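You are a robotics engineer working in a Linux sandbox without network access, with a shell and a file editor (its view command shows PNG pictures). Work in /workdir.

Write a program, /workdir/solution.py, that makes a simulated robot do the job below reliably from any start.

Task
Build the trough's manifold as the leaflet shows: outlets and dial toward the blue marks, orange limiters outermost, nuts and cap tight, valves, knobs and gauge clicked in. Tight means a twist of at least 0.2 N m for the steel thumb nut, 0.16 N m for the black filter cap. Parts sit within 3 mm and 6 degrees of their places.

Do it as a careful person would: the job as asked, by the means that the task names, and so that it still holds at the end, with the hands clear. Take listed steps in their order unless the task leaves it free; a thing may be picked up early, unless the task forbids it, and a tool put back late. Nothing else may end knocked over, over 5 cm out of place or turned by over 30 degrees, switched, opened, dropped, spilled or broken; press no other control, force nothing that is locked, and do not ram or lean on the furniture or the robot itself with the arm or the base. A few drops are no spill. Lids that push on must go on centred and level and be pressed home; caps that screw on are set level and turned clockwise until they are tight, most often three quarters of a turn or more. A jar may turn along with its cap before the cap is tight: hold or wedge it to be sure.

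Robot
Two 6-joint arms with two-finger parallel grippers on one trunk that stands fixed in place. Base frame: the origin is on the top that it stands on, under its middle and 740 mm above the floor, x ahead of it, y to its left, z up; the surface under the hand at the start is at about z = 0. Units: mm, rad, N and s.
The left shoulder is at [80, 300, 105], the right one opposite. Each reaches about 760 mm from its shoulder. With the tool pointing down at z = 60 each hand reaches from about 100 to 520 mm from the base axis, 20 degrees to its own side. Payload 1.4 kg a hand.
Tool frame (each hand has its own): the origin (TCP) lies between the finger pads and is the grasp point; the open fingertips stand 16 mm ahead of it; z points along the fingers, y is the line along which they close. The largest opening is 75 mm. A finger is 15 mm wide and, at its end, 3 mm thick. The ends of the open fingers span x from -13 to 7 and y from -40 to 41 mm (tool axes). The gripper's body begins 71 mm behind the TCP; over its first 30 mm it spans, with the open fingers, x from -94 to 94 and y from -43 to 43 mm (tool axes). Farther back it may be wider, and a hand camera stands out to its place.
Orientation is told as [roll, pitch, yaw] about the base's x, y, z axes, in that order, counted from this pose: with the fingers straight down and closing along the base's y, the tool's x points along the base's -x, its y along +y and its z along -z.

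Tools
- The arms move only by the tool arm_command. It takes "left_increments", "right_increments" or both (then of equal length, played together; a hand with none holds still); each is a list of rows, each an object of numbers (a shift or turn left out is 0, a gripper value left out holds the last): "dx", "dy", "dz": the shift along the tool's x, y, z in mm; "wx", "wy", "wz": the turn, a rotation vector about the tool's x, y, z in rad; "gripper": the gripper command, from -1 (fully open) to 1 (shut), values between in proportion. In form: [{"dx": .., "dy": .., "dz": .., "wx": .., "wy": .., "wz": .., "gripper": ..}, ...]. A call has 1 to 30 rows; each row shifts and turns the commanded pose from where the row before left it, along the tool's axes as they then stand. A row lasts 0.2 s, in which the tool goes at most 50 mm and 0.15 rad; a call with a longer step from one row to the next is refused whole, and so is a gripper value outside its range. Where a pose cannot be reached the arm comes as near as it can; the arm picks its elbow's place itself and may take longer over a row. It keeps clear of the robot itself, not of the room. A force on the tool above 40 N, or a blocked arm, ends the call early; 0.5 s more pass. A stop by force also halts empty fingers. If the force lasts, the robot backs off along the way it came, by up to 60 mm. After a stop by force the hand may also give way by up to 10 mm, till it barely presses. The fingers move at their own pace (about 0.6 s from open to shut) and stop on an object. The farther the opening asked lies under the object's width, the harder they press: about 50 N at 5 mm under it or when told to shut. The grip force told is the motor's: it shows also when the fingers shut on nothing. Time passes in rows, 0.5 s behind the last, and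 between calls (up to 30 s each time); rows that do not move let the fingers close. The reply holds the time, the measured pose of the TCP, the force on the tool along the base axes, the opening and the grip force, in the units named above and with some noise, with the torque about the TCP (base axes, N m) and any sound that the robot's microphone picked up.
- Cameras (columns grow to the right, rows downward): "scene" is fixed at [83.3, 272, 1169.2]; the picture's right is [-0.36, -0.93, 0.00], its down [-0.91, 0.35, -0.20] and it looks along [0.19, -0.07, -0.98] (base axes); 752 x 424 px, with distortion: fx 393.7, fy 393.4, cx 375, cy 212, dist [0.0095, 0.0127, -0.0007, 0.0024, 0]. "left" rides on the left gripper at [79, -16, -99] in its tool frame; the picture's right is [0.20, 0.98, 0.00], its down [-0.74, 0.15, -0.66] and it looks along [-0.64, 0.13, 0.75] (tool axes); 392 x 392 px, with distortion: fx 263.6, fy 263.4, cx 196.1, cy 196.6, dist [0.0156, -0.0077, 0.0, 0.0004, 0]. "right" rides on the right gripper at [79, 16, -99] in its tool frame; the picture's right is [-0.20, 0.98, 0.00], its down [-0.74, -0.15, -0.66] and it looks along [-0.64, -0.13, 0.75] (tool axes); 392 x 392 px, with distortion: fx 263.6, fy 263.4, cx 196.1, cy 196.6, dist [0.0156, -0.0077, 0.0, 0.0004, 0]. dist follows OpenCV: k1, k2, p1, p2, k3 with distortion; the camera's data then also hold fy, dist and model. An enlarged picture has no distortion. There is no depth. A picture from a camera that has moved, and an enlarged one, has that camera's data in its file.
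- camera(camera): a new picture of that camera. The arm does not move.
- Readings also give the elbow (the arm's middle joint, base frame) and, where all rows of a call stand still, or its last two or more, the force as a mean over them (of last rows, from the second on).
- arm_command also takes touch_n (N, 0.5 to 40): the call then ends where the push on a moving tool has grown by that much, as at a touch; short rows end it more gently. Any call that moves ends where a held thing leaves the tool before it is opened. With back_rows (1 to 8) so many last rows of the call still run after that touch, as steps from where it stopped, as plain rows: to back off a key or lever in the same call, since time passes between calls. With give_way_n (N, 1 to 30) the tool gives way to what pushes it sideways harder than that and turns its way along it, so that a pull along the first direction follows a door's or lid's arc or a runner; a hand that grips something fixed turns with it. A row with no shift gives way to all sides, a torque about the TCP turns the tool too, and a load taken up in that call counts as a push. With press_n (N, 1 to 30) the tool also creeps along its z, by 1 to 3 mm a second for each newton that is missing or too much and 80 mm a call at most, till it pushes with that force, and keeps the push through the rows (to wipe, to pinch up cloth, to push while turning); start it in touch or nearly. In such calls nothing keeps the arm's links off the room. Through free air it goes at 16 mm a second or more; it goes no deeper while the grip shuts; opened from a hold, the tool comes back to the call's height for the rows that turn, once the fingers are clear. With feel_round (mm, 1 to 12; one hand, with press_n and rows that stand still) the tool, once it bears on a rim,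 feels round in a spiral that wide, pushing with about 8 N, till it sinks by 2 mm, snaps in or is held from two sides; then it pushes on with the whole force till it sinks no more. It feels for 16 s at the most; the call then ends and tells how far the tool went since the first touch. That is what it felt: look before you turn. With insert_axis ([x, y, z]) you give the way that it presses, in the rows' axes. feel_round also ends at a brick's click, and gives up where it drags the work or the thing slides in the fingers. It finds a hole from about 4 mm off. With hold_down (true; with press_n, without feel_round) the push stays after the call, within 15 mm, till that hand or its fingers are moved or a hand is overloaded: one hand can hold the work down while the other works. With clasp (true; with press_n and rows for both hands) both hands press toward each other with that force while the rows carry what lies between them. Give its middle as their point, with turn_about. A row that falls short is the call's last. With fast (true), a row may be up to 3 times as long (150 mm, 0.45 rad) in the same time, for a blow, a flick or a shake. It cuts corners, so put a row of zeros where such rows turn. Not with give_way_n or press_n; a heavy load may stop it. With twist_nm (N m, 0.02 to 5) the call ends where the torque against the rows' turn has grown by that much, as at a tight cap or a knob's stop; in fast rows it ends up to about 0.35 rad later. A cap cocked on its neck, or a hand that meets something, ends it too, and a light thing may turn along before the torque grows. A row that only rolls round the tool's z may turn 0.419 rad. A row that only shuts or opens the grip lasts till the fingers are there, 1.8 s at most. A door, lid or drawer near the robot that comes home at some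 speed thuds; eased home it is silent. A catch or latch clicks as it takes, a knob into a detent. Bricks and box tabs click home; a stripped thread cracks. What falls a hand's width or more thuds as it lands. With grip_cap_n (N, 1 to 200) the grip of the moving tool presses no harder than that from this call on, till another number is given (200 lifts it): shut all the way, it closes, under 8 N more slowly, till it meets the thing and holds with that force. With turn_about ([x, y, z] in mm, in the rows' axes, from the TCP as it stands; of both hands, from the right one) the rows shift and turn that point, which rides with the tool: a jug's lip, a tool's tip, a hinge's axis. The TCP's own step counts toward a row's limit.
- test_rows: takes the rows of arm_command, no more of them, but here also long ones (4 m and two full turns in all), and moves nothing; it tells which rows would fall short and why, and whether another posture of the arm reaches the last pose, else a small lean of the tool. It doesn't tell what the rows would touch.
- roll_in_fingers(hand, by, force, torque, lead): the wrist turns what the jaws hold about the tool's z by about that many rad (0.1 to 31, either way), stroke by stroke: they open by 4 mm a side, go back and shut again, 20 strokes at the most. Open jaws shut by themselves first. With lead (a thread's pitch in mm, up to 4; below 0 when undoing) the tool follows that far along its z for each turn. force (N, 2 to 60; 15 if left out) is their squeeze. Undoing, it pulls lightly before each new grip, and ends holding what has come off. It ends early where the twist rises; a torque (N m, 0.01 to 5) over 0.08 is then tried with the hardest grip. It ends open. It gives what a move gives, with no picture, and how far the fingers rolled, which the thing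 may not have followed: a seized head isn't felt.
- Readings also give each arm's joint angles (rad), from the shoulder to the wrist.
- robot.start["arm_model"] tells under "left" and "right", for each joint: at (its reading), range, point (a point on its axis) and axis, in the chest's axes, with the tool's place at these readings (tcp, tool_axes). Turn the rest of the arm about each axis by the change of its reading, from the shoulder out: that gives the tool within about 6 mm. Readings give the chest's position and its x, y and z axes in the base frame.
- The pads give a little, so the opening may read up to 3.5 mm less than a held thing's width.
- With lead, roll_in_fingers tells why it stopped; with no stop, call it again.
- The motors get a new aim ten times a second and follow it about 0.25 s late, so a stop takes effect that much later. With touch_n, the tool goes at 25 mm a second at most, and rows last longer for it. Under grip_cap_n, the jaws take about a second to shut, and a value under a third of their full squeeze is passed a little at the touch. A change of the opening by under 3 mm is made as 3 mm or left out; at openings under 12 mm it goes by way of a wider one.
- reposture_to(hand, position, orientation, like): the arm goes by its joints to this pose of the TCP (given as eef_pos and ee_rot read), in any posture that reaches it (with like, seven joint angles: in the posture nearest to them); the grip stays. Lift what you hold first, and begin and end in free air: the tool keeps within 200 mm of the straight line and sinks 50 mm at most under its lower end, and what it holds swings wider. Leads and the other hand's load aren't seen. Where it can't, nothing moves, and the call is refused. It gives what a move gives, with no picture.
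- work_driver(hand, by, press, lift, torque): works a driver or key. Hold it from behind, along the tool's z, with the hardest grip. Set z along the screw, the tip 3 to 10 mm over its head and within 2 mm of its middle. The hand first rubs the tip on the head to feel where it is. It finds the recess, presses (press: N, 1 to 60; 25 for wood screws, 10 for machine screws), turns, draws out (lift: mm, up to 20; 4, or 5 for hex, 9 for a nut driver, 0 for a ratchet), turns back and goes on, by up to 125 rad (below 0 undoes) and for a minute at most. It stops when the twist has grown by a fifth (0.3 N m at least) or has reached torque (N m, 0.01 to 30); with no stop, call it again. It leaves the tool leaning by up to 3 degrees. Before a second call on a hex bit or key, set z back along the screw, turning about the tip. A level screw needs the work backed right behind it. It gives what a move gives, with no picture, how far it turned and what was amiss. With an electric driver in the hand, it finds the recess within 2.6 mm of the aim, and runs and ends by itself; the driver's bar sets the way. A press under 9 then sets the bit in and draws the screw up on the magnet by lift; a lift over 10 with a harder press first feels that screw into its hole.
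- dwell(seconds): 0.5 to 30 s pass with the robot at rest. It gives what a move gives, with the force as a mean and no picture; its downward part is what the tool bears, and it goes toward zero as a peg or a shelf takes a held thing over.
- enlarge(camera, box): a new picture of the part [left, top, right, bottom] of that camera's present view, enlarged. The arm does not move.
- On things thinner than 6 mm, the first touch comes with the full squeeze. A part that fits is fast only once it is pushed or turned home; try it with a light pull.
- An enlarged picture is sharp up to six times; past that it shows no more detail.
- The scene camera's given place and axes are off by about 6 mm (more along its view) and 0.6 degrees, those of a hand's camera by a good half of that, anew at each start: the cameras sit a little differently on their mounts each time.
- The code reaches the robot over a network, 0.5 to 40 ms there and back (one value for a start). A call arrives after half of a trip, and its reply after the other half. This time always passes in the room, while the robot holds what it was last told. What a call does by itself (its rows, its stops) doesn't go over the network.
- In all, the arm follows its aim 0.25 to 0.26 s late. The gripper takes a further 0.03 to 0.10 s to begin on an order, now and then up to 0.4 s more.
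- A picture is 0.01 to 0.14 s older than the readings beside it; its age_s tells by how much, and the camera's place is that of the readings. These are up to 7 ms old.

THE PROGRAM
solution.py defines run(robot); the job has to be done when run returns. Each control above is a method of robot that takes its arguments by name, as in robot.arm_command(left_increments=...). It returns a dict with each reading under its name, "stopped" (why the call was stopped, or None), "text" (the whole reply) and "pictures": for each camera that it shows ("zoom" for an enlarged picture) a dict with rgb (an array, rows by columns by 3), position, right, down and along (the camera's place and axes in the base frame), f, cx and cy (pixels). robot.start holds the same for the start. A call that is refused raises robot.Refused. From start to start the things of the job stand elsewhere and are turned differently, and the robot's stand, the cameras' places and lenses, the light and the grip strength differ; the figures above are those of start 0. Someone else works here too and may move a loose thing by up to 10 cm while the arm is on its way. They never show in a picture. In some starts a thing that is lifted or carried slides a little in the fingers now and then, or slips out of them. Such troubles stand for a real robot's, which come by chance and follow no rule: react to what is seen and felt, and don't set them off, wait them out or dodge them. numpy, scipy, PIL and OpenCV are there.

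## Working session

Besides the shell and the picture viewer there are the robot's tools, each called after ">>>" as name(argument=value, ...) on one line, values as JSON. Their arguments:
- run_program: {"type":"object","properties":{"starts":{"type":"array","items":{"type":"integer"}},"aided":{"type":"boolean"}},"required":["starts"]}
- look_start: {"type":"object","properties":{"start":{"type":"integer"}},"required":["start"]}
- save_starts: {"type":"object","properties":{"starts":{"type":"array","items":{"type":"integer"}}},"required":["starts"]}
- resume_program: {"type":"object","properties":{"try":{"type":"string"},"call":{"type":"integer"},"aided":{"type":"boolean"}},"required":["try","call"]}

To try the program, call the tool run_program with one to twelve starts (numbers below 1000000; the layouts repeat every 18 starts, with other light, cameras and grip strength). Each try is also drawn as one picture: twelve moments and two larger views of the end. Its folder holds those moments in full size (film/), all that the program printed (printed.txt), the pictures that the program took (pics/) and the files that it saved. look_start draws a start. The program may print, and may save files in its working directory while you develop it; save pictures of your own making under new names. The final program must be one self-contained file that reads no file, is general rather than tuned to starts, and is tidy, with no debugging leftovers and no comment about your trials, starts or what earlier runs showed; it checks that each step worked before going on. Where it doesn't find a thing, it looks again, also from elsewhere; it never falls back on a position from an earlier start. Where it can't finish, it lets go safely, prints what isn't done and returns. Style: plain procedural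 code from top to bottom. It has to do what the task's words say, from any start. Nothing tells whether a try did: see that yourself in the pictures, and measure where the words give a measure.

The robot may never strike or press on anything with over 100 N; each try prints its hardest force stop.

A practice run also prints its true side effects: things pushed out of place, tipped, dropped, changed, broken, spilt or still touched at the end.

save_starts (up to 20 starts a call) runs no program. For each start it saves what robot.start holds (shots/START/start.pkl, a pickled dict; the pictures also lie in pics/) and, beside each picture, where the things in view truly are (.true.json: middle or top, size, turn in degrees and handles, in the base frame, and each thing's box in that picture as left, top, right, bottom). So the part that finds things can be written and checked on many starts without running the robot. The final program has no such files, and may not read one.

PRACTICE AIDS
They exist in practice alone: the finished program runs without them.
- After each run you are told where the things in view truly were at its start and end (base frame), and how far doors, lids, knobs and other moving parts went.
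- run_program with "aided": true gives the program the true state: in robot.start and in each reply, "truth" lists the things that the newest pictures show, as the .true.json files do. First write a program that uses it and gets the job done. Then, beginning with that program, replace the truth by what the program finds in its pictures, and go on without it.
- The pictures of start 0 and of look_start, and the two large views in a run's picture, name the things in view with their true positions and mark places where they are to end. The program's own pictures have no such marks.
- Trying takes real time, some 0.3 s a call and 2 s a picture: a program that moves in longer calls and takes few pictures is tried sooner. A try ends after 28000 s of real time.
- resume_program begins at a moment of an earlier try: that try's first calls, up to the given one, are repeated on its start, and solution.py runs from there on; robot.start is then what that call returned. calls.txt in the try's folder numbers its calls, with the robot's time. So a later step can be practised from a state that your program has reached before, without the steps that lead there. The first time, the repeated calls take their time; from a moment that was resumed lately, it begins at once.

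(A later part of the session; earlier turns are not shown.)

```bash
cd /workdir; cat src/p3_see.py src/p4_parts.py src/p5_setup.py
```

```text
# ---------------------------------------------------------------- shapes

def lathe(colour, corners, marks=(), hidden=(), place=(0, 0, 0), axes=np.eye(3), bore=0):
    """A round piece, from its corners as (height, radius).

    Each corner shows as a circle, but for those numbered in hidden; marks are further circles.
    """
    rings = [corner for i, corner in enumerate(corners) if i not in hidden] + list(marks)
    z, r = np.array(corners, float).T
    return Record(colour=colour, z=z, r=r, rings=np.array(rings, float).reshape(-1, 2), bore=bore,
                  p=np.array(place, float), R=axes)


def shape(pieces, lines=(), boxes=()):
    """Round pieces, straight edges (pairs of points) and solid boxes (pairs of corners)."""
    return Record(pieces=pieces, lines=np.array(lines, float).reshape(-1, 2, 3),
                  boxes=np.array(boxes, float).reshape(-1, 2, 3))


def joined(placed, reach=np.inf):
    """One shape from several placed ones, without the pieces that lie out of reach of its origin."""
    pieces = [Record(**dict(vars(piece), p=p + R @ piece.p, R=R @ piece.R))
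              for form, p, R in placed for piece in form.pieces]
    return shape([piece for piece in pieces if length(piece.p[:2]) < reach],
                 np.vstack([p + form.lines @ R.T for form, p, R in placed]),
                 np.vstack([p + form.boxes for form, p, _ in placed]))


def is_inside(form, points, depth=0.25):
    inside = np.zeros(points.shape[:-1], bool)
    for piece in form.pieces:
        x, y, z = np.moveaxis((points - piece.p) @ piece.R, -1, 0)
        out = x * x + y * y
        near = (out < (piece.r.max() - depth) ** 2) & (out >= piece.bore ** 2)
        radius = np.minimum(np.interp(z[near] - depth, piece.z, piece.r, 0, 0),
                            np.interp(z[near] + depth, piece.z, piece.r, 0, 0))
        inside[near] |= np.sqrt(out[near]) < radius - depth
    for low, high in form.boxes:
        inside |= ((points > low + depth) & (points < high - depth)).all(-1)
    return inside


def in_fingers(points, width, margin):
    """Whether points, given in the tool's axes, lie in a finger."""
    x, z, out = points[..., 0], points[..., 2], abs(points[..., 1]) - width / 2
    thick = np.interp(z, [-75, -52, -9, 16], [24, 22, 8, 3])
    back = np.interp(z, [-56, -42, 16], [-96, -60, -8])
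    return ((z < 16 + margin) & (z > -75) & (x < 7 + margin) & (x > back - margin)
            & (out > -margin) & (out < thick + margin))


def edges_of(form, eye, spacing):
    """Points on the edges of a shape as seen from eye, with the edges' directions."""
    points, directions = [], []
    stretches = list(form.lines)
    for piece in form.pieces:
        for z, r in piece.rings:
            count = int(np.clip(2 * np.pi * r / spacing, 12, 72))
            frames = piece.R @ rot(2, np.arange(count) * 2 * np.pi / count)
            points.append(piece.p + frames @ [r, 0, z])
            directions.append(frames[:, :, 1])
        local = (eye - piece.p) @ piece.R
        for z0, z1, r0, r1 in zip(piece.z, piece.z[1:], piece.r, piece.r[1:]):
            if z1 - z0 > 2.5 and r0 == r1 and length(local[:2]) > 1.5 * r0:
                for side in (1, -1):
                    frame = piece.R @ rot(2, heading(local) + side * np.arccos(r0 / length(local[:2])))
                    stretches.append([piece.p + frame @ [r0, 0, z0], piece.p + frame @ [r0, 0, z1]])
    for a, b in stretches:
        count = int(np.clip(length(b - a) / spacing, 2, 60))
        points.append(a + (np.arange(count)[:, None] + 0.5) / count * (b - a))
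        directions.append(np.tile(unit(b - a), (count, 1)))
    return np.vstack(points), np.vstack(directions)


# ---------------------------------------------------------------- pictures

def camera_pose(arm, q, errors=None):
    """The true pose of a hand's camera when the motors read q."""
    foot, errors = (arm, arm.errors) if errors is None else (footing(arm, errors), errors)
    p, R = tool_pose(foot, true_angles(arm, q, errors))
    return p + R @ (arm.mount_p + errors[12:15]), R @ turn(errors[15:18]) @ arm.mount_R


def picture_axes(picture):
    left, _, right = np.linalg.svd(np.array([picture["right"], picture["down"], picture["along"]]).T)
    return left @ right


def slopes_of(rgb, blur):
    smooth = cv2.GaussianBlur(np.log(rgb.astype(np.float32) + 25), (0, 0), blur)
    return [cv2.Sobel(smooth, cv2.CV_32F, 1 - k, k, ksize=3) / 8 for k in (0, 1)]


def hues_of(rgb):
    """Redness and blueness against green, and brightness, on a log scale."""
    red, green, blue = np.moveaxis(np.log(rgb.astype(np.float32) + 8), -1, 0)
    return np.stack([red - green, blue - green, green], -1)


def learn_wood(view):
    """Notes the bench top's colour in this camera; all other colours are judged against it."""
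    hues = hues_of(view.rgb[::4, ::4]).reshape(-1, 3)
    view.arm.wood_pixels.append(hues[(abs(hues[:, :2] - [0.23, -0.48]) < [0.17, 0.27]).all(1)])
    pixels = np.vstack(view.arm.wood_pixels)
    if len(pixels) > 500:
        view.arm.wood = np.median(pixels, 0)


def colours_of(arm, rgb):
    """For each colour, how well each pixel has it, from 0 to 1."""
    red, blue, light = np.moveaxis(hues_of(rgb) - np.float32(arm.wood), -1, 0)

    def ramp(value, none, full):
        return np.clip((value - none) / (full - none), 0, 1)

    sky = ramp(blue - red, 0.8, 1.05) * ramp(red, -0.25, -0.35) * ramp(blue, 0.3, 0.45)
    grey = ramp(blue, 0.12, 0.28) * ramp(red, 0.08, -0.02) * ramp(red, -0.65, -0.5) * (1 - sky)
    maps = {"blue": sky,
            "green": ramp(red, -0.35, -0.55) * ramp(blue, 0.3, 0.18),
            "orange": ramp(red, 0.22, 0.36) * ramp(blue, -0.85, -0.65) * ramp(light, -1.5, -1.2),
            "brass": ramp(blue, -0.25, -0.55) * ramp(red, 0.7, 0.5) * ramp(red, -0.4, -0.3),
            "white": grey * ramp(light, -0.6, -0.1), "black": grey * ramp(light, -0.45, -0.8), "grey": grey}
    maps.update(bright=np.maximum(maps["green"], maps["orange"]), hole=ramp(light, -1.2, -1.8))
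    return maps


def view_of(arm, picture):
    """A picture without distortion, with the true pose of its camera."""
    rgb, f = picture["rgb"], picture["f"]
    if picture.get("dist") is not None:
        ideal = np.array([[f, 0, picture["cx"]], [0, f, picture["cy"]], [0, 0, 1]])
        rgb = cv2.undistort(rgb, ideal, np.array(picture["dist"], float))
    R = picture_axes(picture) @ arm.mount_R.T
    view = Record(arm=arm, rgb=rgb, f=f, centre=np.array([picture["cx"], picture["cy"]]) - 0.5,
                  read=solve(arm.told, np.array(picture["position"]) - R @ arm.mount_p, R), width=arm.width)
    view.slope, view.small, view.range = slopes_of(rgb, 1.0), {}, 300
    place_view(view)
    return view


def place_view(view):
    view.p, view.R = camera_pose(view.arm, view.read)
    view.tool_p, view.tool_R = tool_pose(view.arm, true_angles(view.arm, view.read))


def photo(arm):
    view = view_of(arm, world.robot.camera(camera=arm.name)["pictures"][arm.name])
    learn_wood(view)
    return view


def close_up(arm, point, radius):
    """An enlarged picture of what lies within radius of a point."""
    p, R = camera_pose(arm, arm.read)
    local = (point - p) @ R
    half = float(np.clip(arm.f * radius * length(local) / local[2] ** 2, 30, 190))
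    u, v = np.clip(arm.centre + arm.f * local[:2] / local[2], half, 392 - half).tolist()
    reply = world.robot.enlarge(camera=arm.name, box=[u - half, v - half, u + half, v + half])
    view = view_of(arm, reply["pictures"]["zoom"])
    view.range = length(local)
    return view


def project(view, points):
    local = (points - view.p) @ view.R
    return view.centre + view.f * local[..., :2] / np.maximum(local[..., 2:], 1)


def in_picture(view, pixels, border=3):
    return ((pixels > border) & (pixels < np.array(view.rgb.shape[1::-1]) - 1 - border)).all(-1)


def behind_fingers(view, points, margin=1.5):
    """Whether a finger stands between the camera and these points."""
    eye, local = (view.p - view.tool_p) @ view.tool_R, (points - view.tool_p) @ view.tool_R
    reach = np.minimum(length(local - eye) - 2 * margin - 1, 200)[..., None, None]
    rays = eye + unit(local - eye)[..., None, :] * (60 + (reach - 60) * np.linspace(0, 1, 48)[:, None])
    seen = (points - view.p) @ view.R
    return in_fingers(rays, view.width, margin).any(-1) | (seen[..., 1] > 0.35 * seen[..., 2])


def sample(image, pixels):
    pixels = pixels.astype(np.float32)
    return cv2.remap(image, pixels[..., 0], pixels[..., 1], cv2.INTER_LINEAR,
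                     borderMode=cv2.BORDER_REPLICATE)


# ---------------------------------------------------------------- fitting shapes to pictures

def outline(view, form, p, R, covers=(), spacing=9):
    """The edges of a placed shape that a view should show: points, pixels and normals."""
    points, directions = edges_of(form, (view.p - p) @ R, spacing * view.range / view.f)
    points, directions = p + points @ R.T, directions @ R.T
    shown = in_picture(view, project(view, points))
    shown[shown] = ~behind_fingers(view, points[shown])
    screens = [(form, p, R, np.geomspace(0.6, 60, 26), 0.25)]
    screens += [(*cover, np.arange(1, 110, 2.0), -0.5) for cover in covers]
    for screen, screen_p, screen_R, steps, depth in screens:
        rays = points[shown, None] + unit(view.p - points[shown])[:, None] * steps[:, None]
        shown[shown] = ~is_inside(screen, (rays - screen_p) @ screen_R, depth).any(1)
    points, pixels = points[shown], project(view, points[shown])
    tangents = unit(project(view, points + 0.01 * directions[shown]) - pixels)
    return points, pixels, tangents[:, ::-1] * [1, -1]


def patches(view, form, p, R):
    """Pixels well within each round piece of a placed shape, with the piece's colour."""
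    found = []
    for piece in form.pieces:
        z = np.interp([0.1, 0.5, 0.9], [0, 1], piece.z[[0, -1]])
        rings = np.c_[0.8 * np.interp(z, piece.z, piece.r), 0 * z, z]
        points = piece.p + apply(rot(2, np.arange(8) * np.pi / 4)[:, None], rings).reshape(-1, 3) @ piece.R.T
        rays = points[:, None] + unit((view.p - p) @ R - points)[:, None] * np.arange(2, 50, 3)[:, None]
        points = points[~is_inside(shape([other for other in form.pieces if other is not piece]), rays).any(1)]
        points = p + points @ R.T
        pixels = project(view, points[~behind_fingers(view, points)])
        found.append((piece.colour, pixels[in_picture(view, pixels)]))
    return found


def edges_near(view, pixels, normals, reach):
    """Along each pixel's normal: where edges lie that run its way, and how clear they are."""
    steps = np.arange(-int(reach) - 2, int(reach) + 3)
    probes = pixels[:, None] + steps[:, None] * normals[:, None]
    gx, gy = (sample(slope, probes) for slope in view.slope)
    nx, ny = normals.T[:, :, None, None]
    across, along = length(gx * nx + gy * ny), length(gx * ny - gy * nx)
    before, here, after = across[:, :-2], across[:, 1:-1], across[:, 2:]
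    peaks = (here >= before) & (here > after) & (here > 0.015) & (here > 1.8 * along[:, 1:-1])
    places = steps[1:-1] + peaks * 0.5 * (before - after) / np.minimum(before - 2 * here + after, -1e-9)
    return places, peaks * here / (here + 0.03)


def small_maps(view, shrink):
    """A shrunk view: how strongly edges run in each of eight directions, and its colours."""
    if shrink not in view.small:
        rgb = cv2.resize(view.rgb, None, fx=1 / shrink, fy=1 / shrink, interpolation=cv2.INTER_AREA)
        gx, gy = slopes_of(rgb, 0.6)
        xx, xy, yy = (gx * gx).sum(2), (gx * gy).sum(2), (gy * gy).sum(2)
        strength = np.sqrt(xx + yy)
        ridge = np.maximum(strength - 0.8 * cv2.GaussianBlur(strength, (0, 0), 2), 0)
        ridge = ridge ** 2 / (ridge ** 2 + 0.03 ** 2)
        double_angle = np.arctan2(2 * xy, xx - yy)
        maps = colours_of(view.arm, rgb)
        for k in range(8):
            fitting = ridge * np.maximum(np.cos(double_angle - k * np.pi / 4), 0) ** 2
            fitting = cv2.GaussianBlur(fitting.astype(np.float32), (0, 0), 0.8)
            maps[k] = 1.5 * fitting - 0.7 * cv2.blur(fitting, (15, 15))
        view.small[shrink] = maps
    return view.small[shrink]


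def slide_search(view, form, p, R, within, covers=(), grain=0.6):
    """Slides a shape over the picture by up to within mm; returns the best score and its place."""
    pixel_size = min((p - view.p) @ view.R[:, 2], view.range) / view.f
    shrink = int(np.clip(round(grain / pixel_size), 1, 8))
    _, pixels, normals = outline(view, form, p, R, covers, 3 * shrink)
    if len(pixels) < 12:
        return 0.0, p
    directions = np.rint(heading(normals) * 8 / np.pi).astype(int) % 8
    groups = [(k, pixels[directions == k], 1 / (len(pixels) + 10)) for k in range(8)]
    coloured = patches(view, form, p, R)
    groups += [(colour, some, 0.4 / (sum(len(group) for _, group in coloured) + 4)) for colour, some in coloured]
    n = int(min(within / pixel_size / shrink, 90)) + 1
    maps, total = small_maps(view, shrink), np.zeros((2 * n + 1, 2 * n + 1), np.float32)
    for key, some, weight in groups:
        padded = np.pad(maps[key] * np.float32(weight), ((n, n + 1), (n, n + 1)))
        for u, v in ((some + 0.5) / shrink).astype(int):
            total += padded[v:v + 2 * n + 1, u:u + 2 * n + 1]
    v, u = np.unravel_index(total.argmax(), total.shape)
    return total[v, u], p + view.R[:, :2] @ [u - n, v - n] * shrink * pixel_size


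def refine(views, form, p, R, prior, spread, covers=(), slack=1.0):
    """Draws a shape's outline onto the edges in the views, from up to about slack mm off.

    prior is the expected pose; spread tells how far the shape may be off it in x, y, z and in its turn.
    Returns the pose, its certainty, and the share and the number of outline points that were met.
    """
    stiffness = np.diag(1 / np.square(spread))
    pixel_size = views[0].range / views[0].f
    for blur in np.geomspace(np.clip(slack / pixel_size, 2, 12), 1, 6):
        slopes, places, clearness, counts = [], [], [], []
        for view in views:
            points, pixels, normals = outline(view, form, p, R, covers, max(7, 2 * blur))
            if len(points):
                local = (points - view.p) @ view.R
                inward = -(normals * local[:, :2]).sum(1) / local[:, 2]
                pull = np.c_[normals, inward] * view.f / local[:, 2:] @ view.R.T
                slopes.append(np.c_[pull, np.cross(points - p, pull)])
                near = edges_near(view, pixels, normals, 2.5 * blur)
                places.append(near[0])
                clearness.append(near[1])
                crowded = (length(pixels[:, None] - pixels) < 6) & (abs(normals @ normals.T) > 0.8)
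                counts.append(1 / crowded.sum(1))
        if sum(map(len, slopes)) < 10:
            return Record(p=p, R=R, share=0.0, count=0, certainty=np.zeros((6, 6)))
        slopes, places, clearness = np.vstack(slopes), np.vstack(places), np.vstack(clearness)
        counts = np.concatenate(counts)
        off, step = np.r_[prior[0] - p, turn_vector(prior[1] @ R.T)], np.zeros(6)
        for _ in range(8):
            weights = clearness * np.exp(-0.5 * np.square((places - (slopes @ step)[:, None]) / blur))
            weights *= (counts / blur ** 2 / (weights.sum(1) + 0.25))[:, None]
            certainty = slopes.T * weights.sum(1) @ slopes
            step = np.linalg.solve(certainty + stiffness, slopes.T @ (weights * places).sum(1) + stiffness @ off)
        p, R = p + step[:3], turn(step[3:]) @ R
    met = counts[((abs(places - (slopes @ step)[:, None]) < 1.4) & (clearness > 0)).any(1)].sum()
    return Record(p=p, R=R, share=met / (counts.sum() + 5), count=met, certainty=certainty)


def colour_share(view, form, p, R):
    """How much of a placed shape has its colours in the view."""
    maps = small_maps(view, 2)
    values = [sample(maps[colour], (some[None] + 0.5) / 2 - 0.5)[0]
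              for colour, some in patches(view, form, p, R) if len(some)]
    return float(np.concatenate(values).mean()) if values else 0.0


def find_shape(view, form, poses, within, spread, covers=(), tries=3):
    """The best fit of a shape within so many mm of any of the given poses."""
    slid = sorted((slide_search(view, form, p, R, within, covers) + (p, R) for p, R in poses),
                  key=lambda found: -found[0])
    fits = [refine([view], form, start, R, (p, R), spread, covers, slack)
            for score, start, p, R in slid[:tries] if score > 0.7 * slid[0][0] or score == slid[0][0]
            for slack in (1.2, 0.6)]
    best = max(fits, key=lambda fit: fit.share)
    best.colour = colour_share(view, form, best.p, best.R)
    return best


# ---------------------------------------------------------------- the parts

def rectangle(x, y, z, dx, dy):
    corners = [(x - dx, y - dy, z), (x + dx, y - dy, z), (x + dx, y + dy, z), (x - dx, y + dy, z)]
    return list(zip(corners, corners[1:] + corners[:1]))


SHAPES = {
    "limiter": shape([lathe("bright", [(0, 7.85), (16.2, 7.85), (17.8, 6.6)], [(17.8, 2.9), (8.9, 7.85)])]),
    "knob": shape([lathe("blue", [(0, 17.5), (12.65, 17.5), (15, 15.55)], [(15, 7.06)])]),
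    "cap": shape([lathe("black", [(0, 18.5), (25.7, 18.5), (28, 16.55)])]),
    "filter": shape([lathe("grey", [(0, 8.2), (1.2, 9.5), (5.5, 9.5), (35, 9.5)], hidden=[0, 3]),
                     lathe("white", [(35, 9.55), (38.3, 9.55), (40, 8.05)])]),
    "valve": shape([lathe("white", [(0, 6.5), (1.5, 8), (9, 8), (9, 12), (21.5, 12), (23, 10.5)], [(4.5, 8)]),
                    lathe("brass", [(23, 6.8), (26.7, 6.8), (26.7, 3.9), (35.7, 3.9), (37, 2.6)])]),
    "nut": shape([lathe("grey", [(0, 7.5), (22, 7.5), (22, 12.5), (32, 12.5), (33, 11.5)], [(33, 3.3), (0, 4.5)])]),
    "gauge": shape([lathe("brass", [(0, 6.45), (1.3, 7.95), (9.3, 7.95), (9.3, 10.95), (14.5, 10.95), (14.5, 5.9),
                                    (22, 5.9)], hidden=[6]),
                    lathe("black", [(-10.6, 18.07), (-8.4, 20), (8.7, 20), (10.8, 18.07)],
                          place=(0, 0, 42), axes=rot(1, np.pi / 2))]),
}
SIZES = {"limiter": (18, 8), "knob": (15, 17.5), "cap": (28, 18.5), "filter": (40, 9.5),
         "valve": (37, 12), "nut": (33, 12.5), "gauge": (62, 20), "pipe": (54, 0)}
WEIGHTS = {"limiter": 0, "knob": 0.1, "cap": 0.1, "filter": 0.1, "valve": 0.2, "nut": 0.6, "gauge": 0.6, "pipe": 6}
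# How each kind can rest, the usual way first: its tilt in degrees and the height of its middle.
RESTING = {"limiter": [(0, 9), (90, 8), (180, 9)], "knob": [(0, 7.5), (90, 17.5), (180, 7.5)],
           "cap": [(0, 14), (90, 18.5), (180, 14)], "filter": [(0, 20), (90, 9.5), (180, 20)],
           "valve": [(90, 12), (76, 14), (62, 15), (108, 13), (0, 18.5)],
           "nut": [(77, 11), (90, 12.5), (0, 16.5), (180, 16.5)], "gauge": [(90, 11)], "pipe": [(0, 27)]}
FILTER_Y, GAUGE_Y, OUTLET_Y, LUG_Y = 118, 66.6, [16.5, -29.5, -75.5, -121.5], [175, -175]
RIM, BOARD_TOP, HOLDER_TOP = 54, 12, 16
# The two holder blocks beside the board: x, y and half their length.
HOLDERS = [(110, 303, 27.3), (80, -345, 100)]
# The things of the next workplace, to the right: stretches with their radius and height.
NEIGHBOURS = [((5, -540), (155, -540), 14, 103), ((5, -540), (5, -710), 14, 103), ((155, -540), (155, -710), 14, 103),
              ((80, -620), (80, -1200), 90, 103), ((38, -575), (50, -632), 32, 114), ((-85, -670), (-85, -1200), 45, 45)]


def pipe_shape():
    pieces = [lathe("brass", [(26, 14.2), (53, 14.1)], [(53, 12.35), (51.4, 11)], [0], (0, FILTER_Y, 0), bore=12.3)]
    pieces += [lathe("brass", [(26, 12.3), (RIM, 12.3)], [(RIM, 9.9), (52.4, 8.5)], [0], (0, y, 0), bore=9.9)
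               for y in [GAUGE_Y] + OUTLET_Y]
    pieces += [lathe("brass", [(0, 10.8), (4.3, 10.8)], [(4.3, 3.9)], [0], (0, y, 0)) for y in LUG_Y]
    for colour, corners in (("brass", [(13, 8.9), (30.2, 8.9)]), ("blue", [(30.2, 7.9), (34.9, 7.9)])):
        pieces += [lathe(colour, corners, [], [0], (0, y, 13), rot(1, -np.pi / 2)) for y in OUTLET_Y]
    straps = [((x, side * 143, 4.3), (x, side * 168, 4.3)) for x in (8.9, -8.9) for side in (1, -1)]
    return shape(pieces, straps, [[(-13, -141, 0), (13, 141, 26)], [(-8, -170, 0), (8, 170, 5.5)]])


def board_shape():
    studs = [lathe("grey", [(0, 3), (22.3, 3), (23.8, 2.05)], [], [1], (0, y, 0)) for y in LUG_Y]
    marks = [line for y in OUTLET_Y for line in rectangle(-48.4, y - 0.4, 0.2, 8.2, 12.2)]
    return shape(studs, rectangle(-8.2, 0, -0.5, 52.1, 199.8) + marks)


SHAPES.update(pipe=pipe_shape(), board=board_shape())


# ---------------------------------------------------------------- what is known of the bench

def make_arm(start, name):
    side = 1 if name == "left" else -1
    picture = start["pictures"][name]
    p = np.array(start[name + "_eef_pos"])
    R = Rotation.from_euler("xyz", start[name + "_ee_rot"]).as_matrix() @ DOWN
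    told = Record(base=np.array([60.0, 300 * side, 0]), tilt=np.eye(3))
    arm = Record(name=name, side=side, told=told, first=solve(told, p, R),
                 mount_p=np.array([79, -16.4 * side, -99.25]), mount_R=R.T @ picture_axes(picture),
                 f=picture["f"], centre=np.array([picture["cx"], picture["cy"]]),
                 aim=solve(told, p, R), held=None, refused=[], wood=np.array([0.2, -0.38, 4.8]), wood_pixels=[])
    set_errors(arm, ERROR_MEAN)
    return arm


def set_up(robot):
    world.__dict__.clear()
    world.robot, world.random, world.heard, world.unrest = robot, np.random.default_rng(1), "", 0
    world.bench, world.board, world.pipe = None, None, None
    world.parts, world.sightings, world.photos = [], [], []
    world.arms = left, right = make_arm(robot.start, "left"), make_arm(robot.start, "right")
    left.other, right.other = right, left
    take_readings(robot.start)


def on_board(x, y, z=0.0):
    """A point given from the middle between the two studs, on the board's top."""
    return world.board.p + world.board.R @ [x, y, z]


def obstacles(skip=()):
    """Blocks for the robot's own feet, the fixed things on the bench and the parts."""
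    blocks = [block((0, 0), (0, 0), 56, 100), block((0, 0), (-10, 0), 44, 900)]
    for arm in world.arms:
        foot = Record(p=arm.told.base, R=np.eye(3))
        blocks += blocks_at(foot, [((0, 0), (0, 0), 54, 160)] + flat_box(0, 0, 35, 100, 3))
    if world.bench is not None:
        blocks += slabs() + [block(on_board(0, y), on_board(0, y), 3, BOARD_TOP + 24) for y in LUG_Y]
        blocks += blocks_at(world.bench, NEIGHBOURS)
    for part in world.parts:
        if part.p is not None and not any(part is other for other in skip):
            blocks += part_blocks(part)
    return blocks


def blocks_at(pose, stretches):
    """Blocks from stretches (a, b, radius, top) that are given in the axes of a pose."""
    return [block(pose.p + pose.R[:, :2] @ a, pose.p + pose.R[:, :2] @ b, radius, pose.p[2] + top)
            for a, b, radius, top in stretches]


def flat_box(x, y, half_x, half_y, top):
    """Stretches that fill a box and its corners."""
    return [((x + side, y - half_y + radius), (x + side, y + half_y - radius), radius, top)
            for side, radius in ((0, half_x), (0.7 * half_x, 0.3 * half_x), (-0.7 * half_x, 0.3 * half_x))]


def slabs():
    """Blocks for the board and the holders."""
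    holders = [stretch for x, y, half in HOLDERS for stretch in flat_box(x, y, 25, half, HOLDER_TOP)]
    return blocks_at(world.board, flat_box(-8, 0, 52.5, 200, 0)) + blocks_at(world.bench, holders)


def ground_under(point):
    return max([b[5] for b in slabs() if block_gaps(point * [1, 1, 0], [b]) < 0], default=0)


def part_blocks(part):
    if part.kind == "pipe":
        stretches = [((0, y), (0, y), 12.5, RIM) for y in [GAUGE_Y] + OUTLET_Y]
        stretches += [((0, FILTER_Y), (0, FILTER_Y), 15, RIM), ((0, FILTER_Y), (20, FILTER_Y), 12, 24),
                      ((0, -132), (0, 132), 14, 26), ((0, -175), (0, 175), 11, 4), ((-20, -118), (-20, 13), 16, 22)]
        return blocks_at(part, stretches)
    tall, radius = SIZES[part.kind]
    axis = part.R[:, 2]
    inset = min(radius * (1 - abs(axis[2])) * 0.8, tall / 2)
    a, b = part.p + axis * inset, part.p + axis * (tall - inset)
    return [block(a, b, radius, max(a[2], b[2]) + min(radius, 12.5) * length(axis[:2]))]


def part_balls(kind):
    """Balls round a part, in its own axes."""
    if kind == "pipe":
        return np.array([[0, y, z, 20] for y in range(-170, 171, 34) for z in (16, 38) if z < 20 or abs(y) < 140]
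                        + [[-24, y, 13, 13] for y in OUTLET_Y], float)
    tall, radius = SIZES[kind]
    return np.array([[0, 0, z, radius] for z in (min(radius, tall / 2), max(tall - radius, tall / 2))], float)


def load_balls(arm):
    """Balls round what a hand holds, in the tool's axes."""
    if arm.held is not None:
        balls = part_balls(arm.held.part.kind)
        return np.c_[arm.held.p + balls[:, :3] @ arm.held.R.T, balls[:, 3]]
```

```bash
cd /workdir; cat src/p6_survey.py
```

```text
# ---------------------------------------------------------------- surveying the bench

CELL = 2.5
GRID = np.stack(np.meshgrid(np.arange(-80, 740, CELL), np.arange(-780, 960, CELL), [0], indexing="ij"), -1)[:, :, 0]
KINDS_BY_COLOUR = {"blue": ["knob"], "green": ["limiter"], "orange": ["limiter"],
                   "grey": ["valve", "nut", "filter"], "black": ["cap", "gauge"]}


def free_pixels(view):
    """A picture that is 1 where no finger is in the way."""
    u, v = np.meshgrid(np.arange(4, 392, 8), np.arange(4, 392, 8))
    rays = np.dstack([(np.dstack([u, v]) - view.centre) / view.f, np.ones(u.shape)])
    free = ~behind_fingers(view, view.p + 300 * rays @ view.R.T, 4)
    return cv2.resize(free.astype(np.float32), (392, 392))


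def colours_at(view, points):
    """A view's colours at a grid of points, and where the view shows these well."""
    pixels, rays = project(view, points), points - view.p
    shown = in_picture(view, pixels) & (rays @ view.R[:, 2] > 50) & (-unit(rays)[..., 2] > 0.5)
    shown &= sample(free_pixels(view), pixels) > 0.9
    maps = colours_of(view.arm, sample(cv2.GaussianBlur(view.rgb, (0, 0), 0.7), pixels))
    return {colour: share * shown for colour, share in maps.items()}, shown.astype(np.float32)


def colour_votes(colours, points):
    """From 1 where all photos show one of these colours at a point to -1 where none does."""
    coloured, seen = 0, 0
    for view in world.photos:
        place_view(view)
        maps, shown = colours_at(view, points)
        coloured, seen = coloured + sum(maps[colour] for colour in colours), seen + shown
    return np.float32((2 * coloured - seen) / (seen + 0.2))


def stencil(test, size):
    """A mask on the grid's cells, size mm to each side, from a test of x and y."""
    x, y = np.meshgrid(*[np.arange(-size, size + 1, CELL)] * 2, indexing="ij")
    return test(x, y).astype(np.float32)


def find_bar(colours, height, half_size, yaws):
    """The place and yaw at which a bar of these colours best fits the photos so far, and how well."""
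    signed = colour_votes(colours, GRID + height * Z)
    best = []
    for yaw in np.radians(yaws):
        def outlined(margin):
            return stencil(lambda x, y: (abs(x * np.cos(yaw) + y * np.sin(yaw)) < half_size[0] + margin)
                           & (abs(y * np.cos(yaw) - x * np.sin(yaw)) < half_size[1] + margin), 260)
        inner, band = outlined(0), outlined(35) - outlined(0)
        score = cv2.filter2D(signed, -1, inner / inner.sum() - band / band.sum(), borderType=cv2.BORDER_CONSTANT)
        best.append((score.max(), GRID.reshape(-1, 3)[score.argmax()], rot(2, yaw)))
    return max(best, key=lambda found: found[0])


def find_board():
    """The long grey board with bare wood round it."""
    colours = ["grey", "blue"] + ["brass"] * (world.pipe is not None and world.pipe.placed)
    score, middle, R = find_bar(colours, BOARD_TOP, (52.5, 200), np.arange(-30, 31, 1.5))
    if score < 0.7:
        raise Trouble("the board was not found")
    world.board = Record(p=middle + R @ [8.2, 0, BOARD_TOP], R=R, in_doubt=False)


def find_bench():
    """Takes the workplace's axes from the board, and finds where the leaflet stands behind it."""
    world.bench = Record(p=world.board.p * [1, 1, 0], R=world.board.R)
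    z, y = np.meshgrid(np.arange(8, 50, 3), np.arange(-400, 401, 2), indexing="ij")
    points = np.dstack([LEAFLET_FOOT + LEAFLET_LEAN * z, y, z]) @ world.bench.R.T + world.bench.p
    votes = np.convolve(colour_votes(["grey", "blue"], points).mean(0), np.ones(LEAFLET_HALF + 1), "same")
    world.leaflet_y = y[0, votes.argmax()]


def first_look():
    """Looks about from a safe height."""
    for arm in world.arms:
        glide(arm, line_to(arm, arm.p + 25 * Z, turn(-0.1 * Y) @ arm.R), opening=0)
        for yaw in (0.9, 0, -0.9):
            R = rot(2, yaw * arm.side) @ rot(1, -0.2) @ DOWN
            travel(arm, solve(arm, arm.base + [215, 0, 325] + R @ TOOL, R))
            world.photos.append(photo(arm))
        park(arm)
    find_board()
    find_bench()


def on_bench(points):
    """Whether a loose part could lie at these points."""
    x, y, _ = np.moveaxis((points - world.bench.p) @ world.bench.R, -1, 0)
    behind_leaflet = (x > LEAFLET_FOOT + 10) & (abs(y - world.leaflet_y) < LEAFLET_HALF - 15)
    at_the_dryer = (y < -535) & (x > -25)
    return (points[..., 0] > -45) & (x < 395) & (y > -610) & (y < 560) & ~behind_leaflet & ~at_the_dryer


def viewpoints(arm, count):
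    """Random free postures that hold the camera over the bench, looking down."""
    q = world.random.uniform([-2.2, -1.0, 0.6, 0.2, -0.9, -2.0], [2.2, 1.3, 2.6, 1.45, 0.9, 2.0], (count, 6))
    p, R = tool_pose(arm, q)
    eye, look = p + R @ arm.mount_p, R @ arm.mount_R[:, 2]
    q = q[(eye[:, 2] > 170) & (eye[:, 2] < 380) & (look[:, 2] < -0.72) & (joint_margin(arm, q) > 0.03)]
    return q[clearance(arm, q, 0) > 30]


def would_show(arm, q, points):
    """For each posture and each point, whether the camera would see it well."""
    p, R = tool_pose(arm, q)
    eye = p + R @ arm.mount_p
    rays = points - eye[:, None]
    x, y, z = np.moveaxis(rays @ (R @ arm.mount_R), -1, 0)
    shown = (np.maximum(abs(x), abs(y)) < 0.62 * z) & (abs(x) > 0.7 * (y + 0.3 * z)) & (y < 0.28 * z)
    shown &= (length(rays) < 460) & (-unit(rays)[..., 2] > 0.62)
    tall = [b for b in obstacles() if b[5] > 60]
    middles, radii = arm_balls(arm, q, 0)
    for share in (0.15, 0.4, 0.7):
        i, j = np.nonzero(shown)
        between = points[j] - share * rays[i, j]
        shown[i, j] = (block_gaps(between, tall) > 0) & (length(between[:, None] - middles[i, -5:]) > 50).all(1)
    return shown


def resting_poses(kind, middle, tilt, height):
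    """The poses in which a part may rest at a tilt with its middle at a height over a point."""
    yaws = np.arange(0, 360, 15 if 0 < tilt < 180 or kind == "pipe" else 360)
    turns = rot(2, np.radians(yaws)) @ rot(1, np.radians(tilt))
    return [(np.r_[middle[:2], height] - R[:, 2] * SIZES[kind][0] / 2, R) for R in turns]


def spots(view):
    """Where the view shows a small patch of a part's colour: (strength, colour, place), strongest first."""
    maps, shown = colours_at(view, GRID + 13 * Z)
    allowed = on_bench(GRID) & (shown > 0)
    for arm in world.arms:
        allowed &= (abs(GRID - arm.told.base)[..., :2] > [30, 90]).any(-1)
    found = []
    for colour in KINDS_BY_COLOUR:
        inner, outer = {"blue": (14, 27), "grey": (9, 26), "black": (16, 32)}.get(colour, (7, 18))
        disc = stencil(lambda x, y: np.hypot(x, y) <= inner, 40)
        sides = []
        for way in np.arange(6) * np.pi / 3:
            arc = stencil(lambda x, y: (abs(np.hypot(x, y) - outer) <= 5) & (abs(wrap(np.arctan2(y, x) - way)) < 0.6), 40)
            sides.append(cv2.filter2D(maps[colour], -1, arc / arc.sum()))
        score = cv2.filter2D(maps[colour], -1, disc / disc.sum()) - np.sort(sides, 0)[-3:].mean(0)
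        peaks = (score == cv2.dilate(score, np.ones((15, 15)))) & (score > 0.42) & allowed
        found += [(score[i, j], colour, GRID[i, j] + 13 * Z) for i, j in np.argwhere(peaks)]
    return sorted(found, key=lambda spot: -spot[0])


def middle_of(kind, p, R):
    return p + R[:, 2] * SIZES[kind][0] / 2


def identify(view, kinds, place, doubt, any_way):
    """The best fit of a part of these kinds that rests near a place: in a usual way or, having fallen, in any."""
    fits, ground = [], ground_under(place) if any_way else 0
    spread = [15, 15, 2 + doubt, 0.03 + doubt / 200, 0.03 + doubt / 200, 0.3]
    for kind in kinds:
        ways = [find_shape(view, SHAPES[kind], resting_poses(kind, place, tilt, ground + height), 12 + doubt, spread)
                for tilt, height in RESTING[kind][:None if any_way else 3 if kind == "valve" else 1]]
        fits.append(max(ways, key=lambda fit: fit.count * (2 - 1 / (fit.share + 1e-6)) + 6 * (fit is ways[0])))
        fits[-1].kind = kind
    return max(fits, key=lambda fit: fit.share * (0.5 + fit.colour) * min(fit.count, 200) ** 0.3)


# ---------------------------------------------------------------- learning the arms' errors

def is_clear(fit):
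    return fit.share > 0.55 and fit.colour > 0.3 and fit.count > 45


def tilt_of(R):
    return np.degrees(np.arccos(R[2, 2].clip(-1, 1)))


def note_sighting(view, fit, colour, any_way):
    """Keeps a part that was seen at rest."""
    tilt, height = min(RESTING[fit.kind], key=lambda rest: abs(rest[0] - tilt_of(fit.R)))
    height += ground_under(middle_of(fit.kind, fit.p, fit.R)) if any_way else 0
    world.sightings.append(Record(
        arm=view.arm, read=view.read, kind=fit.kind, colour=colour, height=height, tilt=tilt,
        landmark=tilt == RESTING[fit.kind][0][0] and abs(tilt - tilt_of(fit.R)) < 10,
        seen=(middle_of(fit.kind, fit.p, fit.R) - view.p) @ view.R, R=view.R.T @ fit.R,
        weight=fit.share * (0.5 + fit.colour) * fit.count ** 0.5))


def sighted_pose(sighting):
    """Where a sighting puts its part, by what is now known of the arm."""
    eye, axes = camera_pose(sighting.arm, sighting.read)
    ray, R = axes @ sighting.seen, axes @ sighting.R
    return eye + ray * (sighting.height - eye[2]) / ray[2] - R[:, 2] * SIZES[sighting.kind][0] / 2, R


def calibrate(within):
    """Fits both arms' errors so that all sightings of a part, up to within mm apart, agree."""
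    sightings = [s for arm in world.arms for s in world.sightings if s.arm is arm and s.landmark]
    if not sightings:
        return
    reads = [np.reshape([s.read for s in sightings if s.arm is arm], (-1, 6)) for arm in world.arms]
    seen, seen_axes, height, tilt, kind = (np.array([getattr(s, key) for s in sightings])
                                           for key in ("seen", "R", "height", "tilt", "kind"))
    far = length(seen)

    def placed(x):
        errors = ERROR_MEAN + ERROR_SPREAD * x.reshape(2, -1)
        poses = [camera_pose(arm, q, e) for arm, q, e in zip(world.arms, reads, errors)]
        p, R = (np.concatenate(both) for both in zip(*poses))
        rays = apply(R, seen)
        scale = (height - p[:, 2]) / rays[:, 2]
        return (p + rays * scale[:, None])[:, :2], scale, apply(R, seen_axes[..., 2])

    def misses(x):
        ground, scale, axes = placed(x)
        lean = np.where(tilt[:, None] == 0, axes[:, :2], (axes[:, 2:] - np.cos(np.radians(tilt))[:, None]) * [1, 0])
        apart = (ground - same @ ground) / (0.2 + far[:, None] / 600)
        return np.r_[apart.ravel(), (scale - 1) / 0.005, lean.ravel() / 0.02]

    def costs(x):
        miss = misses(x)
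        return np.r_[np.sign(miss) * np.sqrt(4 * np.log1p(miss ** 2 / 4)), x]

    x = np.ravel([(arm.errors - ERROR_MEAN) / ERROR_SPREAD for arm in world.arms])
    for rough, reach in ((True, within), (False, within), (False, min(within, 8))):
        ground = placed(x)[0]
        same = (length(ground[:, None] - ground) < reach) & (kind[:, None] == kind)
        same = same / far ** 2 / (same / far ** 2).sum(1, keepdims=True)
        x = least_squares((lambda x: np.r_[misses(x) / 5, x]) if rough else costs, x,
                          loss="soft_l1" if rough else "linear", ftol=1e-4, max_nfev=15).x
    for arm, own in zip(world.arms, x.reshape(2, -1)):
        set_errors(arm, ERROR_MEAN + ERROR_SPREAD * own)
        locate(arm)


# ---------------------------------------------------------------- finding all parts

NEEDED = {("nut", "grey"): 2, ("filter", "grey"): 1, ("cap", "black"): 1, ("limiter", "orange"): 2,
          ("limiter", "green"): 2, ("valve", "grey"): 4, ("knob", "blue"): 4, ("gauge", "black"): 1}


def is_known(point):
    return any(length((middle_of(part.kind, part.p, part.R) - point)[:2]) < 12
               for part in world.parts if part.p is not None and part.kind != "pipe")


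def look_about(arm, sought=None):
    """Takes a photo, and a close-up of each spot in it that may be a part, or the sought part."""
    view = photo(arm)
    world.photos.append(view)
    practised = sought or sum(s.arm is arm and s.landmark for s in world.sightings) >= 10
    places = [(colour, place) for _, colour, place in spots(view)
              if not sought or colour == sought.colour and not is_known(place)]
    for colour, place in places[:10]:
        close = close_up(arm, place, 38)
        fit = identify(close, KINDS_BY_COLOUR[colour], place, 5 if practised else 20, bool(sought))
        if is_clear(fit):
            note_sighting(close, fit, colour, bool(sought))


def bench_cells(middle, radius):
    cells = GRID[4::10, 4::10].reshape(-1, 3)
    return cells[on_bench(cells) & (length(cells - middle) < radius)] + 10 * Z


def sweep(arm, cells, count, sought=None):
    """Looks at these points of the bench from up to count postures."""
    q = viewpoints(arm, 12000)
    shows, wanted, chosen = would_show(arm, q, cells), np.ones(len(cells)), []
    for _ in range(count):
        best = (shows @ wanted).argmax()
        if shows[best].any():
            chosen.append(q[best])
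            wanted[shows[best]] *= 0.25
            shows[best] = False
    while chosen:
        goal = chosen.pop(int(np.argmin([abs(posture - arm.q).max() for posture in chosen])))
        try:
            travel(arm, goal, opening=0)
        except Trouble:
            continue
        rest(0.5)
        look_about(arm, sought)
        if not sought:
            calibrate(22)


def loose_parts(kind, colour):
    return [part for part in world.parts if (part.kind, part.colour) == (kind, colour) and not part.placed]


def gather_parts():
    """Joins the sightings into parts, the best attested first."""
    poses = [sighted_pose(s) for s in world.sightings]
    middles = np.reshape([middle_of(s.kind, *pose) for s, pose in zip(world.sightings, poses)], (-1, 3))
    labels = [(s.kind, s.colour) for s in world.sightings]
    weights = np.array([s.weight for s in world.sightings])
    apart = length(middles[:, None] - middles)
    support = ((apart < 8) & np.array([[a == b for a in labels] for b in labels])) @ weights
    world.parts, taken = [], []
    for i in np.lexsort((-weights, -support.round(3))):
        if (apart[i, taken] > 17).all():
            taken.append(i)
            if len(loose_parts(*labels[i])) < NEEDED[labels[i]]:
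                world.parts.append(Record(kind=labels[i][0], colour=labels[i][1], placed=False))
                note_rest(world.parts[-1], *poses[i])
                trace("part", *labels[i], world.parts[-1].p, round(tilt_of(poses[i][1])), round(support[i]))


def survey():
    """Finds the board and the parts, and learns the arms' errors on the way."""
    first_look()
    for count in (10, 6, 6):
        for arm in world.arms:
            sweep(arm, bench_cells(arm.base, 2000), count)
            find_board()
            find_bench()
        gather_parts()
        if len(world.parts) == sum(NEEDED.values()):
            break
    for (kind, colour), count in [*NEEDED.items(), (("pipe", "brass"), 1)]:
        while len(loose_parts(kind, colour)) < count:
            trace("missing", kind, colour)
            world.parts.append(Record(kind=kind, colour=colour, p=None, last=world.bench.p, placed=False))
    world.pipe = world.parts[-1]
    measure_board()
    find_bench()
    find_pipe()


def photos_of(form, p, R, count):
    """The photos that show most of a placed shape."""
    for view in world.photos:
        place_view(view)
        view.range = length(p - view.p)
    return sorted(world.photos, key=lambda view: -len(outline(view, form, p, R)[0]) / view.range)[:count]


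def fit_in_photos(views, form, p, R):
    """A flat-lying shape's pose that suits all these photos, and the share of its outline that they show."""
    spread = [6, 6, 2, 0.005, 0.005, 0.03]
    fits = [find_shape(view, form, [(p, R)], 9, spread) for view in views]
    weights = np.array([fit.count * fit.share ** 2 + 1e-6 for fit in fits])
    middle = np.average([fit.p for fit in fits], 0, weights)
    yaw = heading(np.average([fit.R[:, 0] for fit in fits], 0, weights))
    share = sum(fit.count for fit in fits) / sum(fit.count / (fit.share + 1e-6) + 5 for fit in fits)
    return Record(p=np.r_[middle[:2], p[2]], R=rot(2, yaw), share=share)


def find_pipe():
    """Finds the long brass bar, then which way round it lies and which socket is which."""
    score, p, R = find_bar(["brass"], 30, (15, 165), np.arange(-90, 90, 2))
    if score < 0.5:
        raise Trouble("the pipe was not found")
    form, fits = SHAPES["pipe"], []
    views = photos_of(form, p, R, 5)
    for way in (0, np.pi):
        poses = [(p, R @ rot(2, way + yaw)) for yaw in np.arange(-0.08, 0.09, 0.02)]
        first = max((find_shape(view, form, poses, 30, [20, 20, 2, 0.005, 0.005, 0.05]) for view in views[:2]),
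                    key=lambda fit: fit.share)
        fits += [fit_in_photos(views, form, (first.p + shift * first.R[:, 1]) * [1, 1, 0], first.R)
                 for shift in (-46, 0, 46)]
    best = max(fits, key=lambda fit: fit.share)
    trace("pipe", [round(float(fit.share), 2) for fit in fits], best.p)
    note_rest(world.pipe, best.p, best.R)


def measure_board():
    board, form = world.board, SHAPES["board"]
    fit = fit_in_photos(photos_of(form, board.p, board.R, 6), form, board.p, board.R)
    trace("board", fit.p, fit.R[:, 0] * 1000, fit.share)
    board.p, board.R = fit.p, fit.R


def look_at(point, distance, from_way):
    """Brings a hand's camera to where it has a free look at a point. Returns that arm."""
    count, options = 1500, []
    for arm in world.arms:
        uniform = world.random.uniform
        R = rot(2, uniform(-np.pi, np.pi, count)) @ rot(1, uniform(-0.8, 0.4, count))
        R = R @ rot(0, uniform(-0.6, 0.6, count)) @ DOWN
        rays = unit(apply(R @ arm.mount_R, uniform([-0.3, -0.5, 1], [0.3, -0.25, 1], (count, 3))))
        far = distance * np.exp(abs(world.random.normal(0, 0.35, count)))
        q, gap = room_for(arm, point - rays * far[:, None] - R @ arm.mount_p, R, arm.width, load_balls(arm))
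        costs = far / distance + 0.15 * abs(q - arm.q).max(1) + (0.5 if abs(arm.q - PARKED).max() < 0.2 else 0)
        costs += length(rays + from_way)
        free = np.flatnonzero((gap > 20) & (joint_margin(arm, q) > 0.04) & (rays[:, 2] < -0.55))
        free = free[would_show(arm, q[free], point[None])[:, 0]]
        options += [(costs[i], arm, q[i]) for i in free]
    for _, arm, q in sorted(options, key=lambda option: option[0])[:8]:
        try:
            travel(arm, q)
        except Trouble:
            continue
        rest(0.5)
        return arm
    raise Trouble("no camera can get a look at a place")
```

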